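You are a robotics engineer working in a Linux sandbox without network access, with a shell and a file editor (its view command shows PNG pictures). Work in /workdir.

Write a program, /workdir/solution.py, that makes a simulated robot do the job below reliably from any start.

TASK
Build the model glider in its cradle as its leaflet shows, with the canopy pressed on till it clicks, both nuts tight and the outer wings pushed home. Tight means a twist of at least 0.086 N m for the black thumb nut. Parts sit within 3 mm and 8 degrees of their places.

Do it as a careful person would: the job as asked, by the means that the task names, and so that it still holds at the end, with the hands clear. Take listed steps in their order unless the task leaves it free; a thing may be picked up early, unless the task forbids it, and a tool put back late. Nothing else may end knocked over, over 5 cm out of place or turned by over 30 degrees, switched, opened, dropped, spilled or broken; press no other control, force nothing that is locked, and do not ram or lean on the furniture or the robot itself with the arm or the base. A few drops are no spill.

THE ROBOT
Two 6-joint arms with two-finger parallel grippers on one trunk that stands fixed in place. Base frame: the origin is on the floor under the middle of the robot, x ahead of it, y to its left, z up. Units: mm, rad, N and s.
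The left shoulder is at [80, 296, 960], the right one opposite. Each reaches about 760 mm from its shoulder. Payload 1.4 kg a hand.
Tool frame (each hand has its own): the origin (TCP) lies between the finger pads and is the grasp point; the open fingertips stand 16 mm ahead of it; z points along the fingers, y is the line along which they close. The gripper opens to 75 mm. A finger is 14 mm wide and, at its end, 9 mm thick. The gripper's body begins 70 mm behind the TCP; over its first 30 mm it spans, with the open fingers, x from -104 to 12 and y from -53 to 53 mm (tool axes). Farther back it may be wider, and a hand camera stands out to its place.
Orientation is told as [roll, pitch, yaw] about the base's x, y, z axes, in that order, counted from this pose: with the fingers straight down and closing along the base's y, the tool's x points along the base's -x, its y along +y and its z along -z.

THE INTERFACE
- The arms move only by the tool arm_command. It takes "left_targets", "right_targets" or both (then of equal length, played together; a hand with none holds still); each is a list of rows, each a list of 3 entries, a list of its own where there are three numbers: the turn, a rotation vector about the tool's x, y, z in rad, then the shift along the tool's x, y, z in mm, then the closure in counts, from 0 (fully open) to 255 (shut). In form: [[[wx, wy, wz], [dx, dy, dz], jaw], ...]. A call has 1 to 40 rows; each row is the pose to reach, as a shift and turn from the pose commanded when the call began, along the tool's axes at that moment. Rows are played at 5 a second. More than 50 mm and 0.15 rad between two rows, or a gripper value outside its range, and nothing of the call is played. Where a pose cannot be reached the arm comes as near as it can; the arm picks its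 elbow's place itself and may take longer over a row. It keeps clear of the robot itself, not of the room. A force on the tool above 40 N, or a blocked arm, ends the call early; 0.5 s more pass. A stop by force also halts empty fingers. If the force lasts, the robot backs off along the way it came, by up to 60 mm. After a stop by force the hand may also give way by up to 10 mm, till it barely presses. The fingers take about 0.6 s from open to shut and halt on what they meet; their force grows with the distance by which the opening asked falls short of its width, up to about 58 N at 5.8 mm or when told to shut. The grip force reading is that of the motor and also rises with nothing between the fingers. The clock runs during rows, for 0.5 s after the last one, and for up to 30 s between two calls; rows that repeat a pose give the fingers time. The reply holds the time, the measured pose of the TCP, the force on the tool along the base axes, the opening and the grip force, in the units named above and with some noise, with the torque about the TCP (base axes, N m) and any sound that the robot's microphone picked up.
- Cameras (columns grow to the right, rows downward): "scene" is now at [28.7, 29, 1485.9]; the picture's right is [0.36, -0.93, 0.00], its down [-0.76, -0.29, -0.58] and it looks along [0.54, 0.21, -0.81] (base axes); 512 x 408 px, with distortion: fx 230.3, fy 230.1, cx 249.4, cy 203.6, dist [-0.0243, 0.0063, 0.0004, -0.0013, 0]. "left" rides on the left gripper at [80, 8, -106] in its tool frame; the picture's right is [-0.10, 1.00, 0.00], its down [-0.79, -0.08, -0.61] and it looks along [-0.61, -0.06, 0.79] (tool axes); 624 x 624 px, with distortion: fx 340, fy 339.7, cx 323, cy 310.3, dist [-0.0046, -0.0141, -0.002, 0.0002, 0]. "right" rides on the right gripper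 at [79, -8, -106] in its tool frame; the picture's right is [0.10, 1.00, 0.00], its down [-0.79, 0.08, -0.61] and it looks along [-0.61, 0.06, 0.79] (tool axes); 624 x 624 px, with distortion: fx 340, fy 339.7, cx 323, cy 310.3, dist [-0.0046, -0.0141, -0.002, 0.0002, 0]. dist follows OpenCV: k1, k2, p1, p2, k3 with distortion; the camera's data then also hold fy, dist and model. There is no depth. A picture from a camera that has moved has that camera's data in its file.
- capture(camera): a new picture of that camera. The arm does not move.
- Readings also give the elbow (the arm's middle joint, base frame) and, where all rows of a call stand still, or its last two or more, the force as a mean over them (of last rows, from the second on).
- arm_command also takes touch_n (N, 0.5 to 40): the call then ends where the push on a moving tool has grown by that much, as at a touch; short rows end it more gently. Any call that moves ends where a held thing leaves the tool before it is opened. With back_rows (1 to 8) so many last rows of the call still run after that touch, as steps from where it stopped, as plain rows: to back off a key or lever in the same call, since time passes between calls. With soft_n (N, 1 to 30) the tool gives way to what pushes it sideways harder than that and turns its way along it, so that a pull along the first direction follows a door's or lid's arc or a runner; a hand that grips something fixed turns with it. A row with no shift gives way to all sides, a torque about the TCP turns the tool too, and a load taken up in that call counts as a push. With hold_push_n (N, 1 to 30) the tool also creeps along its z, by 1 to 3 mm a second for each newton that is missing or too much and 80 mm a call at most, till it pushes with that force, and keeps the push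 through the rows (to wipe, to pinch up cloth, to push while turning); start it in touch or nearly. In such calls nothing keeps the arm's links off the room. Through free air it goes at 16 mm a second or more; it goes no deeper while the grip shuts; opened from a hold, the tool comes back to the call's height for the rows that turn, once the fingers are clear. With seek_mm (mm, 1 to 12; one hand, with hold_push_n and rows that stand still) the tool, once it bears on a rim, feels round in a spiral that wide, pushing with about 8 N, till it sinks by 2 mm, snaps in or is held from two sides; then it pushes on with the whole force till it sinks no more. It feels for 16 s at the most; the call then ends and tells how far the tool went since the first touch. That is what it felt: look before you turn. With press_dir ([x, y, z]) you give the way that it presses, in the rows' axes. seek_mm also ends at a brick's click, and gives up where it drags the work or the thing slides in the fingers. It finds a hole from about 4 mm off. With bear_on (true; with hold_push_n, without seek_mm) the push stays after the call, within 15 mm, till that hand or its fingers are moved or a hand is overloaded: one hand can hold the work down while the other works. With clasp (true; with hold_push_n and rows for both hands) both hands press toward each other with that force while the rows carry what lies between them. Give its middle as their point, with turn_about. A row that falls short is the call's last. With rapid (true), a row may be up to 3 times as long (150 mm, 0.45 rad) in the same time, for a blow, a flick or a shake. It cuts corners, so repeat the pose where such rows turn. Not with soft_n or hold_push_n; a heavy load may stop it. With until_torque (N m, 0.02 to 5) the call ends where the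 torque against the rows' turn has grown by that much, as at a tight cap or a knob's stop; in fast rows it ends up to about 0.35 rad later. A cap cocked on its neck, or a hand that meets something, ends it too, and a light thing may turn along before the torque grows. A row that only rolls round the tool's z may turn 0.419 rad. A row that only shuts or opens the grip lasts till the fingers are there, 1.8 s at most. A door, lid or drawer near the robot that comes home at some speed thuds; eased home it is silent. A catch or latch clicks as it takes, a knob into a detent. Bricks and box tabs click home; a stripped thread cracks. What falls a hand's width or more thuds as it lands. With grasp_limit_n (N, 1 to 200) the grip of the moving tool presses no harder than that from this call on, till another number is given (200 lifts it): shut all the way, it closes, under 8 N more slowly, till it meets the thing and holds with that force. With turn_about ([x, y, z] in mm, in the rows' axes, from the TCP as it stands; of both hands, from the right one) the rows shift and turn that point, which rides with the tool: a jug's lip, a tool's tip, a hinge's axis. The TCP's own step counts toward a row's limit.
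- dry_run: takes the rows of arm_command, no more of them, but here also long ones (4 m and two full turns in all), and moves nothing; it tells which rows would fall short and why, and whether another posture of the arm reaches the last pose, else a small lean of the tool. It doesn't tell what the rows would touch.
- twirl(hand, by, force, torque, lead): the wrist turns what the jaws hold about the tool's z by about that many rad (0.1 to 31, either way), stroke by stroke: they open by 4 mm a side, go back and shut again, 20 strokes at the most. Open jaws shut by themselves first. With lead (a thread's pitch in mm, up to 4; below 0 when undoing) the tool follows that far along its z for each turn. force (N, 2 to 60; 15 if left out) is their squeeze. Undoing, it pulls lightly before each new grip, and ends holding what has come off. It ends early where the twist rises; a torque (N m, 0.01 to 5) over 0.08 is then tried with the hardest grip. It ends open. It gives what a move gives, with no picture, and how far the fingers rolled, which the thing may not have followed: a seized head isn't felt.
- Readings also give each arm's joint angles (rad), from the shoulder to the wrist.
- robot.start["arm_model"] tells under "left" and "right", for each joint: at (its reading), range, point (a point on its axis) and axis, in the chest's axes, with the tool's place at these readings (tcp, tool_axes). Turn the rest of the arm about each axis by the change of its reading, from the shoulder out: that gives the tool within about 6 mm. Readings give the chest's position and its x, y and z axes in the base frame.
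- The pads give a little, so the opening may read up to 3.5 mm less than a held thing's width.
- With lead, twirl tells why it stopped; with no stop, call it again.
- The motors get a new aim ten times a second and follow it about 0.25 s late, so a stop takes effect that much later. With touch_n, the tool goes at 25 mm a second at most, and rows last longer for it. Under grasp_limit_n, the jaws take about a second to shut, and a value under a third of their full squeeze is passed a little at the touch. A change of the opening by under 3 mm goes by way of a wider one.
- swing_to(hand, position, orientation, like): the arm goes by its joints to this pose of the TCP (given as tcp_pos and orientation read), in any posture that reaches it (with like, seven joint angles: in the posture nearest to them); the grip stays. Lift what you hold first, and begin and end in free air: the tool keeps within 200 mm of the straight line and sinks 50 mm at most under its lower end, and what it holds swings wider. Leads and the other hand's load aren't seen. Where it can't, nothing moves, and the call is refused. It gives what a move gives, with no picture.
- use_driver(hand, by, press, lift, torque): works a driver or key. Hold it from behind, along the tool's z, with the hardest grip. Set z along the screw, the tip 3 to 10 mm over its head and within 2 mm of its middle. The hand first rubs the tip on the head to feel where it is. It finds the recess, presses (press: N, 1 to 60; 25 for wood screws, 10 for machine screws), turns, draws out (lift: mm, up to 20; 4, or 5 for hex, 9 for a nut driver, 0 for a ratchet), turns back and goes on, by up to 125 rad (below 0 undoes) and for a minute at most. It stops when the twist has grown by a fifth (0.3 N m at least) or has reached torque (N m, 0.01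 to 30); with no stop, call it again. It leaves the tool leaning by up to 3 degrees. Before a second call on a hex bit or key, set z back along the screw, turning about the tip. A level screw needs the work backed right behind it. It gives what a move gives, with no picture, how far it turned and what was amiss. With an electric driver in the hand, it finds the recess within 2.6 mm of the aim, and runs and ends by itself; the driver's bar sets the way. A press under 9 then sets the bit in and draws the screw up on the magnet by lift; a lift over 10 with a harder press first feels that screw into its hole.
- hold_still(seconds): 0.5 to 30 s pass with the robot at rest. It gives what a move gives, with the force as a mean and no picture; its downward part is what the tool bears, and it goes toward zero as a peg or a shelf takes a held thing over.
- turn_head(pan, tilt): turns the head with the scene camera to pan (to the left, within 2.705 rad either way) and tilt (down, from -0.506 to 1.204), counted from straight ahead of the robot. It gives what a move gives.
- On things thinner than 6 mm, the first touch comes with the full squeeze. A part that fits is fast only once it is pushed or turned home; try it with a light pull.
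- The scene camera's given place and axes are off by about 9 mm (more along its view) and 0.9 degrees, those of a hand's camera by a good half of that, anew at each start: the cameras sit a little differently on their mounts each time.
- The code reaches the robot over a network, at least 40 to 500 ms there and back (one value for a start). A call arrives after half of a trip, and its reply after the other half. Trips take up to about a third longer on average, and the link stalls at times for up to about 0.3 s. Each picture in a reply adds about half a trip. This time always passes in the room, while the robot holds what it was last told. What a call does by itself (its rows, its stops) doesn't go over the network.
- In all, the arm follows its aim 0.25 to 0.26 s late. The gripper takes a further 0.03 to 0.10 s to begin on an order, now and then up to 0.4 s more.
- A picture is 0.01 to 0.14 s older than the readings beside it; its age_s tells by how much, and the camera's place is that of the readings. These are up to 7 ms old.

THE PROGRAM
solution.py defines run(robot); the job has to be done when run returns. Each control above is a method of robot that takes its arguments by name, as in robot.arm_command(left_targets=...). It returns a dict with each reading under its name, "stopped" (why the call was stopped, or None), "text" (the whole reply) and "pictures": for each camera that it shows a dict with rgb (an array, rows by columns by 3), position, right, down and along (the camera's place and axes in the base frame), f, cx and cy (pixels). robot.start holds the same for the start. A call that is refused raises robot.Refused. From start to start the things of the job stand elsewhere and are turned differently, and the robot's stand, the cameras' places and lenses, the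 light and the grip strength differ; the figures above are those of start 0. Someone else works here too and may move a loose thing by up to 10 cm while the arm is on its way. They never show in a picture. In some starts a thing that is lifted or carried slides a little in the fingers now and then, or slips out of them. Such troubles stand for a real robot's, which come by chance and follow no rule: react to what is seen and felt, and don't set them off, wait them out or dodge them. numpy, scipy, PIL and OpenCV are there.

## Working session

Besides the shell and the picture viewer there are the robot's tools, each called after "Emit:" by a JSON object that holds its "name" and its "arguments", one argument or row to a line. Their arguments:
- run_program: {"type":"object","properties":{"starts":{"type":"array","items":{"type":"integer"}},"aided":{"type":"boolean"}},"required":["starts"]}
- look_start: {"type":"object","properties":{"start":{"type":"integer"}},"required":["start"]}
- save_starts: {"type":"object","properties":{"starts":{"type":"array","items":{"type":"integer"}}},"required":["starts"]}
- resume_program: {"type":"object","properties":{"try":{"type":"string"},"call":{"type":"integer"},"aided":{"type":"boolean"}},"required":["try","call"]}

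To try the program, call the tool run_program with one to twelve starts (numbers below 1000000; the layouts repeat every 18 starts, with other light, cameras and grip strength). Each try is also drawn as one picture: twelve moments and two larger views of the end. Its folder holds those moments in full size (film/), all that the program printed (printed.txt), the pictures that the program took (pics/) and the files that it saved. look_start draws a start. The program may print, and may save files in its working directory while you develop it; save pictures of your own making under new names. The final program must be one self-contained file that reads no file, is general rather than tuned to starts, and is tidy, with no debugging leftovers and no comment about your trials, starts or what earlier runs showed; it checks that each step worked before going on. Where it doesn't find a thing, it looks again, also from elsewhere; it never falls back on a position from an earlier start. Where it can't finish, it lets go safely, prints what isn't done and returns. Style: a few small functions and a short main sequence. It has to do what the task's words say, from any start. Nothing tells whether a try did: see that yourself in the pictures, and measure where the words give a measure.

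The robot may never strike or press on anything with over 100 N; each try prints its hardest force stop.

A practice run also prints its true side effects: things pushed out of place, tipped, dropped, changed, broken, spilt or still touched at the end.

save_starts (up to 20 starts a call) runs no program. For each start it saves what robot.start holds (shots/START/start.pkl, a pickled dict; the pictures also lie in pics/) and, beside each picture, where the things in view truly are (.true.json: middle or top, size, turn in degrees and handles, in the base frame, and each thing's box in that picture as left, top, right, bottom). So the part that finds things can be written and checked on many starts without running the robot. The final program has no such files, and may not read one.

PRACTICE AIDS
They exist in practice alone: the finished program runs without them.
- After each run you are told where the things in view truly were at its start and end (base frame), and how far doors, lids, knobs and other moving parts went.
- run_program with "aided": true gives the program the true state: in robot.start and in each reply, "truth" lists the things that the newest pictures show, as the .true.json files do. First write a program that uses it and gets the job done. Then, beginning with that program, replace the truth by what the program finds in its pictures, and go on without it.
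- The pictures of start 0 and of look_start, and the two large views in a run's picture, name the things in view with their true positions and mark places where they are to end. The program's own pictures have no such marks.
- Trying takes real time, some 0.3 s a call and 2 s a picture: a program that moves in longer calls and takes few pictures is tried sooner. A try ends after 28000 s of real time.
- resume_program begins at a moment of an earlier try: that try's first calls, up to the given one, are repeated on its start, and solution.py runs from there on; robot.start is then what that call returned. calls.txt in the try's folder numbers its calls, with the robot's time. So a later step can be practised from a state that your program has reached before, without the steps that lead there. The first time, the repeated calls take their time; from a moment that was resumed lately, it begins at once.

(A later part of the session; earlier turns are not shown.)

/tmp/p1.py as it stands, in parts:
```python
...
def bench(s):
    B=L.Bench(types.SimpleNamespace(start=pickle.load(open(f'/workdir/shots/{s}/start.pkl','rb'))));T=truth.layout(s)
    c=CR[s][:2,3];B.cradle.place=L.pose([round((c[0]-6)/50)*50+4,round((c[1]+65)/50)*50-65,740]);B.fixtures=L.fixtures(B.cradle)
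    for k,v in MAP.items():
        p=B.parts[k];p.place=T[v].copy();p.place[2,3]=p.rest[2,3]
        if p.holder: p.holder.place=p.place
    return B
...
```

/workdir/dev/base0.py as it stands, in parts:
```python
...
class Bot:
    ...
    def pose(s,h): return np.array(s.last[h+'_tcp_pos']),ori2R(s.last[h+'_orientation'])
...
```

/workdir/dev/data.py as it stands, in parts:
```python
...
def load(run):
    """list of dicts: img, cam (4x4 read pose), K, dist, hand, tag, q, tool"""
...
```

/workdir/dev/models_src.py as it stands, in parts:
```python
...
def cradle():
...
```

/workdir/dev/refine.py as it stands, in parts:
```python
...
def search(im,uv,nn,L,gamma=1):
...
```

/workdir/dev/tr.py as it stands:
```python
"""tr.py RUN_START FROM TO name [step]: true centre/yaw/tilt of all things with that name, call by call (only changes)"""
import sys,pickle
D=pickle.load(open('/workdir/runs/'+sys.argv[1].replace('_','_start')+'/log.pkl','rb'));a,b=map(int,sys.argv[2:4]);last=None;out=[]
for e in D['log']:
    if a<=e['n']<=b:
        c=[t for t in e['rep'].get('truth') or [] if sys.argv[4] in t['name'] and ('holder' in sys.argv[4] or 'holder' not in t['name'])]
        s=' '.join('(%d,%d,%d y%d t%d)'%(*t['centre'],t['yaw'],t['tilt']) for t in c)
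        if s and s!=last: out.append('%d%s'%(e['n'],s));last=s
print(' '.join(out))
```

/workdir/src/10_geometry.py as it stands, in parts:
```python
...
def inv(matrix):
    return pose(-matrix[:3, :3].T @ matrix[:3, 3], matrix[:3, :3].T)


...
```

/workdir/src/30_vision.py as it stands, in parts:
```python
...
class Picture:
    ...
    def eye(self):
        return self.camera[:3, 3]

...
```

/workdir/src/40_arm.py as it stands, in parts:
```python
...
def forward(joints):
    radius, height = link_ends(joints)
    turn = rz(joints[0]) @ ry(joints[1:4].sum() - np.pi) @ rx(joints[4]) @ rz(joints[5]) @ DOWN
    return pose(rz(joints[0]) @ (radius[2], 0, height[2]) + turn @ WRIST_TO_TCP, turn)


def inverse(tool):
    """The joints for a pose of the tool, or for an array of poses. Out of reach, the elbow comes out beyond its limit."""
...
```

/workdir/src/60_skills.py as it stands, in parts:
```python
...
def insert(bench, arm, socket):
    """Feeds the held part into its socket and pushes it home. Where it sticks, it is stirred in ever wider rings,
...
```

```bash
cd /workdir; export OMP_NUM_THREADS=1; grep -E '^6(49|5[0-9]|6[0-9]|7[0-5]) ' runs/022_start26/notes.txt | sed 's/ T \[[^]]*\]//;s/ lag \[[^]]*\]//' | cut -c1-150 | head -32; python3 dev/tr.py 022_26 645 680 nut | cut -c1-600; python3 - <<'EOF'
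import sys; sys.path.insert(0,'dev')
import p1
print([(s,*p1.bench(s).cradle.pose[:2,3].astype(int)) for s in range(18)])
EOF
```

```text
649 FIT cradle q0.62 at [463.7 30.7 740.1] [0.1 0.5 -0.4] moved [0.1 0.9 -0.6] [0.1 0.5 -0.2]
649 FIT fuselage q0.73 at [468.6 30.6 769.9] [0.1 0.5 -0.4] moved [0.0 0.0 0.0] [-0.0 -0.0 -0.0]
649 FIT tail nut q0.84 at [643.9 29.5 810.8] [-1.3 2.6 -120.5] moved [0.1 -0.0 -0.3] [1.2 1.5 -0.1]
649 SEATED? tail nut 0.84 [-0.1 -0.1 -0.3 -1.9 0.3 -0.1] !!
651 FIT cradle q0.72 at [463.5 30.3 740.4] [0.4 0.7 -0.2] moved [-0.1 0.5 -0.5] [0.5 0.7 -0.0]
651 FIT fuselage q0.80 at [468.5 30.1 770.0] [0.3 0.7 -0.3] moved [0.1 0.1 -0.1] [-0.1 -0.0 -0.1]
651 stroke left 8 [-7.6 1.5 18.1 0.2 2.3 -0.1] !!
653 poise l z824.6 err [-0.0 0.1 -0.9] rot [-0.0 -0.2 -0.2] F [0 -0 1] dj [-0 11 -6 7 1 3] w27.8
656 shut l z825.1 err [-0.7 -0.9 1.6] rot [0.4 -0.1 0.1] F [2 -1 0] dj [1 5 1 -2 -2 4] w15.9
657 turned 0.11 0 l z800.9 err [-12.4 5.2 -22.6] rot [2.3 3.5 0.0] F [1 -1 -0] dj [3 -28 8 -55 -15 7] w15.9
661 shut l z825.1 err [-0.2 -0.5 1.6] rot [-0.0 -0.1 0.3] F [-1 1 0] dj [1 12 -9 10 -1 2] w16.3
662 turned 0.22 0 l z801.9 err [-13.1 5.5 -21.6] rot [2.0 3.9 0.4] F [1 -0 -2] dj [2 -20 -3 -51 -13 -3] w16.3
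666 shut l z821.3 err [-2.0 0.3 -2.2] rot [0.2 0.6 -0.1] F [-6 3 0] dj [3 9 -11 -6 6 6] w16.1
667 turned 0.33 0 l z810.2 err [-6.9 4.8 -13.2] rot [1.4 2.3 0.4] F [3 -1 0] dj [-0 -18 13 -42 -11 0] w16.1
671 shut l z815.8 err [-11.8 7.8 -7.7] rot [2.2 3.5 -0.1] F [-5 3 2] dj [0 5 4 -86 1 14] w0.2
671 TROUBLE tail nut the tail nut does not come tight !!
672   >> arm_command None | left hand out of reach, approached as far as the arm can: row 1 (row 1: the arm can't take that pose from this posture; sh
672 TROUBLE tail nut the left arm was stopped: out of reach !!
673 open l z816.3  F [-1 0 -1] dj [1 1 14 -97 0 16] w20.9
674 lift l z819.3 err [-1.9 0.5 -5.0] rot [1.9 4.1 0.0] F [2 -1 -0] dj [2 -200 411 -305 1 13] w20.9
675   >> arm_command None | left hand out of reach, approached as far as the arm can: row 1 (row 1: the arm is stretched; short by 5.0 mm and 0.07 rad
675 TROUBLE tail nut the left arm was stopped: out of reach !!
675 SKIP tighten tail nut gave up on the tail nut !!
675 STATE tail nut t=1109 cpu=149
645(500,24,829 y-135 t9) (637,30,818 y-86 t0) 657(500,23,830 y-135 t9) (637,29,819 y-126 t1) 658(500,24,829 y-136 t9) (637,30,818 y-126 t0) 659(501,24,829 y-136 t9) (637,30,818 y-126 t0) 662(500,24,830 y-136 t8) (636,30,820 y-165 t1) 663(501,24,829 y-136 t9) (637,30,818 y-165 t0) 665(501,25,829 y-136 t9) (637,30,818 y-165 t0) 666(501,24,829 y-136 t9) (637,30,818 y-166 t1) 667(501,24,829 y-136 t9) (637,29,819 y155 t1) 668(501,25,829 y-136 t9) (637,30,818 y155 t0) 669(502,25,829 y-136 t9) (637,30,818 y155 t1) 670(502,24,829 y-136 t9) (637,29,818 y155 t1) 671(505,22,828 y-135 t15) (637,30,818 y14
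[(0, np.int64(454), np.int64(135)), (1, np.int64(454), np.int64(85)), (2, np.int64(454), np.int64(-65)), (3, np.int64(454), np.int64(35)), (4, np.int64(404), np.int64(35)), (5, np.int64(404), np.int64(85)), (6, np.int64(404), np.int64(135)), (7, np.int64(454), np.int64(35)), (8, np.int64(454), np.int64(35)), (9, np.int64(404), np.int64(-15)), (10, np.int64(404), np.int64(135)), (11, np.int64(404), np.int64(-15)), (12, np.int64(454), np.int64(-65)), (13, np.int64(404), np.int64(-15)), (14, np.int64(354), np.int64(-65)), (15, np.int64(354), np.int64(-15)), (16, np.int64(354), np.int64(-15)), (17, np.int64(454), np.int64(-65))]
```

```bash
cd /workdir; export OMP_NUM_THREADS=1; python3 - <<'EOF'
import pickle,numpy as np
D=pickle.load(open('runs/022_start26/log.pkl','rb'))
for e in D['log']:
    if 655<=e['n']<=659 or e['n']==672:
        r=e['rep'];print(e['n'],len(e['kw'].get('left_targets',[])),r['time'],r['left_tcp_pos'],r['left_orientation'],r['left_joint angles'],r['left_wrist_force'],[l for l in r['text'].split('\n') if 'allow' in l or 'reach' in l])
EOF
```

```text
655 1 1369.7 [633.5, 33.0, 819.4] [0.021, -0.723, -0.217] [0.471, 1.154, 0.0, 0.806, 0.48, 1.759, 0.194] [-2.4, 0.5, 0.1] ["left joints allow a turn about the tool's z of: [2.269, -1.745]"]
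656 1 1370.8 [633.7, 32.7, 820.0] [0.028, -0.722, -0.218] [0.473, 1.157, 0.0, 0.796, 0.487, 1.766, 0.194] [1.5, -0.6, 0.5] ["left joints allow a turn about the tool's z of: [2.269, -1.745]"]
657 8 1373.5 [625.0, 42.6, 797.1] [-0.073, -0.653, -0.852] [0.36, 1.318, 0.0, 0.522, 0.738, 1.213, -0.412] [1.3, -0.7, -0.4] ["left joints allow a turn about the tool's z of: [1.571, -0.349]"]
658 1 1374.5 [637.9, 37.7, 818.5] [-0.037, -0.721, -0.874] [0.358, 1.283, 0.0, 0.541, 0.681, 1.206, -0.408] [2.3, -0.9, 1.2] ["left joints allow a turn about the tool's z of: [1.571, -0.349]"]
659 5 1376.2 [632.0, 34.7, 826.3] [0.021, -0.727, -0.225] [0.469, 1.127, 0.0, 0.831, 0.476, 1.754, 0.185] [-5.3, 3.3, -0.6] ["left joints allow a turn about the tool's z of: [2.269, -1.745]"]
672 1 1394.5 [621.1, 42.2, 811.1] [0.052, -0.651, -0.239] [0.468, 1.159, 0.0, 0.792, 0.56, 1.761, 0.185] [0.0, 0.0, 0.2] ["left hand out of reach, approached as far as the arm can: row 1 (row 1: the arm can't take that pose from this posture; short by 0.0 mm and 0.087 rad)", "left joints allow a turn about the tool's z of: [2.269, -1.92]"]
```

```bash
cd /workdir; export OMP_NUM_THREADS=1; for r in 022_start28 022_start32 022_start21 021_start12; do echo $r; grep -E 'turned [0-9.]+ [0-9] |stroke' runs/$r/notes.txt | sed 's/ T \[[^]]*\]//;s/ lag \[[^]]*\]//' | awk '/stroke/{n=0} {n++; if(n==1||n==3||n==9)print}' | cut -c1-130; done; python3 dev/tr.py 022_26 655 672 fusel | cut -c1-400; python3 dev/tr.py 022_26 655 672 centre | cut -c1-400; python3 dev/fits.py -520 022_26:649:nut 022_26:651:fus
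```

```text
022_start28
335 stroke left 24 [-0.5 -1.8 19.3 -1.8 2.4 0.2] !!
346 turned 0.73 0 l z844.3 err [-1.5 0.4 -0.3] rot [-0.4 0.2 0.6] F [-2 0 0] dj [-3 8 -6 -1 6 -9] w16.1
374 turned 2.92 0 l z844.8 err [-1.3 -0.8 0.2] rot [-0.4 0.1 0.7] F [-1 0 2] dj [-1 7 -2 -2 6 -13] w16.0
585 stroke left 24 [-4.4 -5.5 18.6 -1.1 2.2 0.4] !!
596 turned 0.73 0 l z825.5 err [-1.3 -2.7 0.0] rot [-0.3 0.1 0.3] F [-1 -1 -1] dj [4 12 -17 13 2 -14] w16.5
626 turned 2.92 0 l z826.2 err [-1.0 -3.6 0.7] rot [-0.6 0.1 0.3] F [-1 -1 1] dj [4 9 -10 10 8 -14] w16.1
022_start32
495 stroke right 24 [-0.9 -5.4 19.4 -1.7 2.1 0.5] !!
505 turned 0.73 0 r z827.6 err [0.6 0.7 1.9] rot [0.6 -0.2 0.5] F [-1 -2 1] dj [2 17 -17 16 -8 -12] w16.2
535 turned 2.92 0 r z827.5 err [1.8 -0.8 1.8] rot [0.3 -0.2 0.2] F [2 3 -0] dj [4 7 2 2 -4 -9] w16.3
022_start21
443 stroke left 24 [-2.9 -2.4 19.6 -1.0 2.6 0.2] !!
455 turned 0.73 0 l z845.9 err [-0.7 -3.0 0.1] rot [-0.5 -0.5 -0.2] F [-3 1 -0] dj [5 11 -13 14 2 -2] w16.6
485 turned 2.93 0 l z846.5 err [-0.9 -2.1 0.7] rot [-0.3 -0.7 0.2] F [-2 2 -0] dj [5 18 -24 22 -2 -8] w16.4
021_start12
823 stroke right 24 [0.5 -3.7 19.6 -2.2 1.9 0.4] !!
835 turned 0.73 0 r z843.4 err [-1.9 -0.2 -0.2] rot [0.2 0.1 0.6] F [-0 -0 1] dj [-0 12 -14 5 -5 -10] w16.5
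865 turned 2.92 0 r z844.3 err [-1.1 -0.8 0.7] rot [-0.0 0.1 0.6] F [-2 -0 0] dj [1 9 -5 -2 -3 -11] w15.8
966 stroke right 12 [-4.4 -5.5 18.6 -1.1 2.2 0.4] !!
978 turned 0.35 0 r z830.1 err [0.5 2.0 4.5] rot [0.2 -0.2 1.2] F [-4 -2 1] dj [-0 11 2 -2 -13 -18] w15.8
1008 turned 1.39 0 r z830.6 err [1.4 1.0 5.0] rot [0.3 -0.1 1.3] F [-2 -1 1] dj [3 8 10 -6 -17 -21] w16.2
655(519,30,798 y-90 t0) 657(519,30,798 y-90 t1) 658(519,30,798 y-90 t0) 659(519,30,797 y-90 t0) 662(519,30,798 y-90 t1) 663(519,30,798 y-90 t0) 666(519,30,798 y-90 t1) 668(519,30,798 y-90 t0) 669(519,30,798 y-90 t1) 671(519,30,798 y-90 t0) 672(519,30,797 y-90 t0)
655(491,29,821 y-90 t0) 657(491,28,822 y-90 t1) 658(491,30,821 y-90 t0) 662(490,29,822 y-90 t1) 663(491,30,821 y-90 t0) 666(491,29,821 y-90 t1) 668(491,30,821 y-90 t0) 669(491,30,821 y-90 t1) 670(491,29,821 y-90 t1) 671(490,30,821 y-91 t0)
```

View /tmp/m1.png

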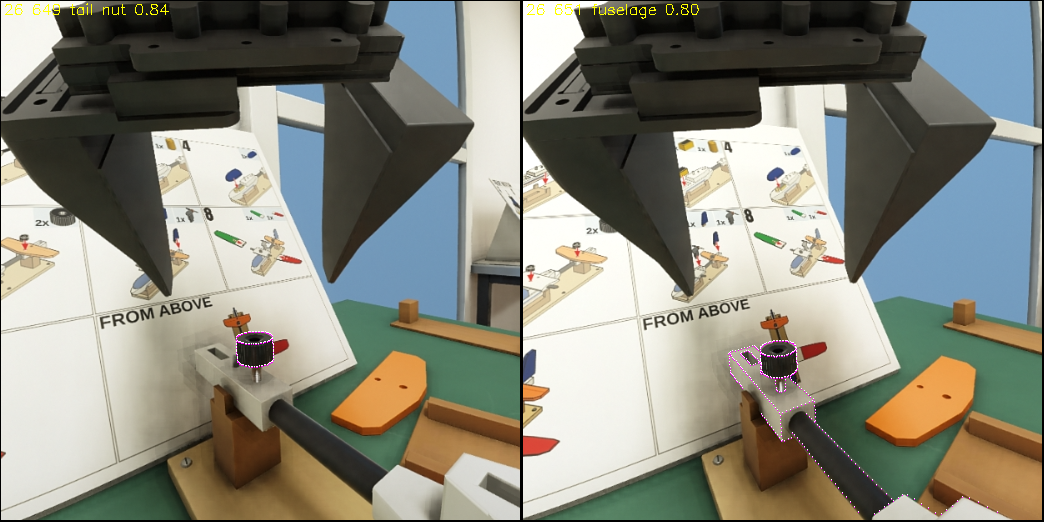

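```bash
cd /workdir; grep -H -E 'left the tool|thud' runs/0{18,19,20,21,22}*/notes.txt | grep -v TROUBLE | sed 's/notes.txt//; s/runs.//; s/arm_command//' | cut -c1-150; python3 - <<'EOF'
import glob,re,numpy as np,collections
Q=collections.defaultdict(list)
for f in glob.glob('runs/022_start2[18]/notes.txt')+glob.glob('runs/022_start32/notes.txt'):
    for l in open(f):
        m=re.match(r'\d+ FIT (fuselage|wing centre|cradle) q(\S+)',l)
        if m: Q[m[1]].append(float(m[2]))
for k,v in Q.items(): print(k,len(v),np.percentile(v,[0,2,10,50]).round(2))
print([re.search(r'q(\S+)',l)[1] for l in open('runs/022_start19/notes.txt') if 'FIT fuselage' in l][-14:])
EOF
```

```text
018_start5/:575   >>  stopped in row 4 (left hand): the held thing left the tool; the commanded pose is now the measured one | stopped in row 4 (left 
018_start5/:576   >>  stopped in row 1 (left hand): the held thing left the tool; the commanded pose is now the measured one | stopped in row 1 (left 
018_start5/:576 SKIP mount wing centre the left arm was stopped: stopped in row 1 (left hand): the held thing left the tool; the commanded pose is now
018_start5/:<run_path>.Trouble: the left arm was stopped: stopped in row 1 (left hand): the held thing left the tool; the commanded pose is now the me
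021_start12/:1430   >>  stopped in row 5 (right hand): the held thing left the tool; the commanded pose is now the measured one | stopped in row 5 (ri
022_start18/:911   >>  None | heard: thud
022_start19/:712   >>  stopped in row 21 (right hand): the held thing left the tool; the commanded pose is now the measured one | stops so far: 1, the
cradle 487 [0.21 0.38 0.53 0.68]
fuselage 149 [0.11 0.45 0.57 0.7 ]
wing centre 86 [0.09 0.16 0.7  0.77]
['0.20', '0.20', '0.19', '0.16', '0.14', '0.20', '0.19', '0.16', '0.15', '0.13', '0.13', '0.15', '0.18', '0.27']
```

```bash
cd /workdir; export OMP_NUM_THREADS=1; python3 - <<'EOF'
import pickle,re,numpy as np
for run,a,b,k in (('26',432,508,0),('32',448,490,1)):
    D=pickle.load(open('runs/022_start%s/log.pkl'%run,'rb'));T={e['n']:e['rep'].get('truth') for e in D['log']};o=[]
    for l in open('runs/022_start%s/notes.txt'%run):
        m=re.match(r'(\d+) PECK .*\[(\S+) (\S+) \S+\] st (\d) left (\S+)',l)
        if m and a<=int(m[1])<=b:
            t=T[int(m[1])];f=[x for x in t if 'fuselage' in x['name'] and 'holder' not in x['name']];n=[x for x in t if 'nut' in x['name'] and x['centre'][2]>800]
            if f and n: n=max(n,key=lambda x:x['centre'][0]*k);o.append('%s,%s,%s|T%d,%d,%d'%(m[2],m[3],m[5],*(np.array(n['centre'])-f[0]['centre']-[(-38,0,39),(117,0,21)][k])))
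    print(run,' '.join(o))
EOF
```

```text
26 -0.1,0.8,10.8|T1,2,10 0.1,0.6,6.4|T1,1,5 1.4,0.1,3.6|T2,1,4 3.0,-0.8,3.7|T4,0,4 3.1,-0.5,3.8|T4,0,4 3.4,0.0,3.7|T4,1,3 2.8,-0.5,3.8|T4,0,4 4.4,0.0,3.5|T5,1,3 4.0,0.0,3.4|T4,1,4 3.5,0.4,2.9|T3,1,4 -1.1,-0.2,10.8|T3,-1,9 1.1,0.2,8.8|T5,0,7 1.0,1.0,6.2|T4,0,4 1.9,-0.4,5.9|T5,-1,5 1.4,-0.4,5.7|T5,-1,5 1.7,-0.5,5.7|T5,-1,5 2.8,0.2,5.7|T6,-1,5 0.5,0.1,4.9|T3,0,4 1.9,-0.5,5.4|T4,-1,4 1.1,-0.6,5.2|T4,-1,4 2.9,0.1,5.2|T5,-1,5 0.6,0.5,5.0|T3,0,4 -0.9,0.6,5.0|T3,0,3 0.4,0.6,5.2|T4,0,3 5.3,1.2,3.6|T9,0,1 5.3,0.1,2.5|T9,-1,0 5.2,-0.9,1.7|T9,-2,-1 5.7,-1.0,-0.1|T10,-3,-2 5.8,-1.2,-1.0|T10,-3,-3 7.5,-1.7,-1.7|T12,-2,-4 11.7,-3.8,-2.1|T14,-4,-3 14.4,-4.9,-2.5|T16,-5,-3
32 -0.9,1.0,10.4|T1,0,11 1.6,0.9,6.6|T4,0,7 1.4,-0.2,3.2|T4,-1,4 1.9,-1.0,3.5|T4,-2,3 2.0,-0.4,3.4|T4,-1,4 2.1,-0.7,3.3|T4,-1,4 3.1,-1.7,3.5|T5,-2,3 3.9,-1.8,3.1|T4,-1,4 2.8,1.0,2.8|T3,1,4 2.4,0.1,2.7|T3,1,4 4.2,-0.5,16.2|T-1,0,6 -1.7,1.7,6.9|T0,1,4 0.3,-0.0,-0.3|T0,1,-1 0.7,-0.4,-0.0|T1,0,-1 1.7,-1.3,-1.0|T1,0,-1
```

```bash
cd /workdir; export OMP_NUM_THREADS=1; cat > /tmp/k1.py <<'EOF'
import sys; sys.path.insert(0,'/workdir/dev')
import lib,pickle,re,numpy as np
from scipy.spatial.transform import Rotation as R
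L=lib.load(40);X=[];Y=[];Cs=[]
for s in (18,19,21,26,28,32):
    D={e['n']:e['rep'] for e in pickle.load(open('runs/022_start%d/log.pkl'%s,'rb'))['log']}
    for l in open('runs/022_start%d/notes.txt'%s):
        m=re.match(r'(\d+) (stir|poise|turned \S+ \S+) (\w) .*F \[(.*?)\] T \[(.*?)\] dj \[(.*?)\]',l)
        if not m: continue
        h={'l':'left','r':'right'}[m[3]];r=D[int(m[1])];T=L.pose(r[h+'_tcp_pos'],R.from_euler('xyz',r[h+'_orientation']).as_matrix()@L.DOWN)
        q=L.inverse(L.inv(L.pose((60,300 if h=='left' else -300,960)))@T);T0=L.forward(q)
        J=np.array([np.r_[(L.forward(q+1e-5*e)-T0)[:3,3]/1000,R.from_matrix(L.forward(q+1e-5*e)[:3,:3]@T0[:3,:3].T).as_rotvec()]/1e-5 for e in np.eye(6)])
        X.append(np.array(m[6].split(),float)/1000);Y.append(J@np.r_[r[h+'_wrist_force'],r[h+'_ft_torque']]);Cs.append(J[:,:3])
X,Y=np.array(X),np.array(Y);k=-(X*Y).sum(0)/(X*X).sum(0);print(len(X),k.round(1),np.std(Y+k*X,0).round(2))
K=np.array([80,80,80,10,10,10.]);G=np.array([J.T@(J[:,2]/K) for J in Cs]);print(np.percentile(G[:,2]*1000,[10,50,90]),np.percentile(np.hypot(G[:,0],G[:,1])/G[:,2],[10,50,90]))
EOF
python3 /tmp/k1.py
```

```text
1236 [37.6 18.2  3.1 -1.4  6.3  2.9] [0.35 0.72 0.64 0.44 0.11 0.07]
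[2.29330054 4.02311585 7.62210962] [0.47217963 0.67150978 1.02509753]
```

```bash
cd /workdir; export OMP_NUM_THREADS=1; cat >> /tmp/k1.py <<'EOF'
o=np.argsort(-abs(Y).max(1))[:9]
np.set_printoptions(precision=2,suppress=True,linewidth=150)
for i in o: print((X[i]*1000).round(),Y[i])
EOF
python3 /tmp/k1.py | tail -9
```

```text
[  79.  110.   45. -145. -107.    5.] [-6.37 -8.6  -2.79  1.21  1.07 -0.26]
[ 14. 103. -13. -60. -22.   3.] [-0.6  -8.31  0.94  0.16  0.37 -0.07]
[  64.   96.   36. -129.  -89.   -0.] [-5.1  -7.66 -2.52  1.01  1.07 -0.11]
[ 11.  86.  -7. -59. -17.   2.] [-0.66 -7.08  0.48  0.08  0.21 -0.07]
[  48.   79.   26. -108.  -73.   -5.] [-4.   -6.21 -1.99  0.84  0.89 -0.09]
[  8.  69.  -4. -45. -12.   2.] [-0.54 -5.77  0.2  -0.05  0.19 -0.03]
[-4. 52. 30. -8. -4.  0.] [ 0.76 -5.43 -2.67 -0.37  0.03 -0.05]
[ -5.  41.  32. -16.  -2.   2.] [ 0.69 -4.87 -2.92 -0.87  0.08 -0.12]
[ 29.  61.  17. -93. -53.  -4.] [-2.59 -4.33 -0.81  1.01  0.77 -0.16]
```

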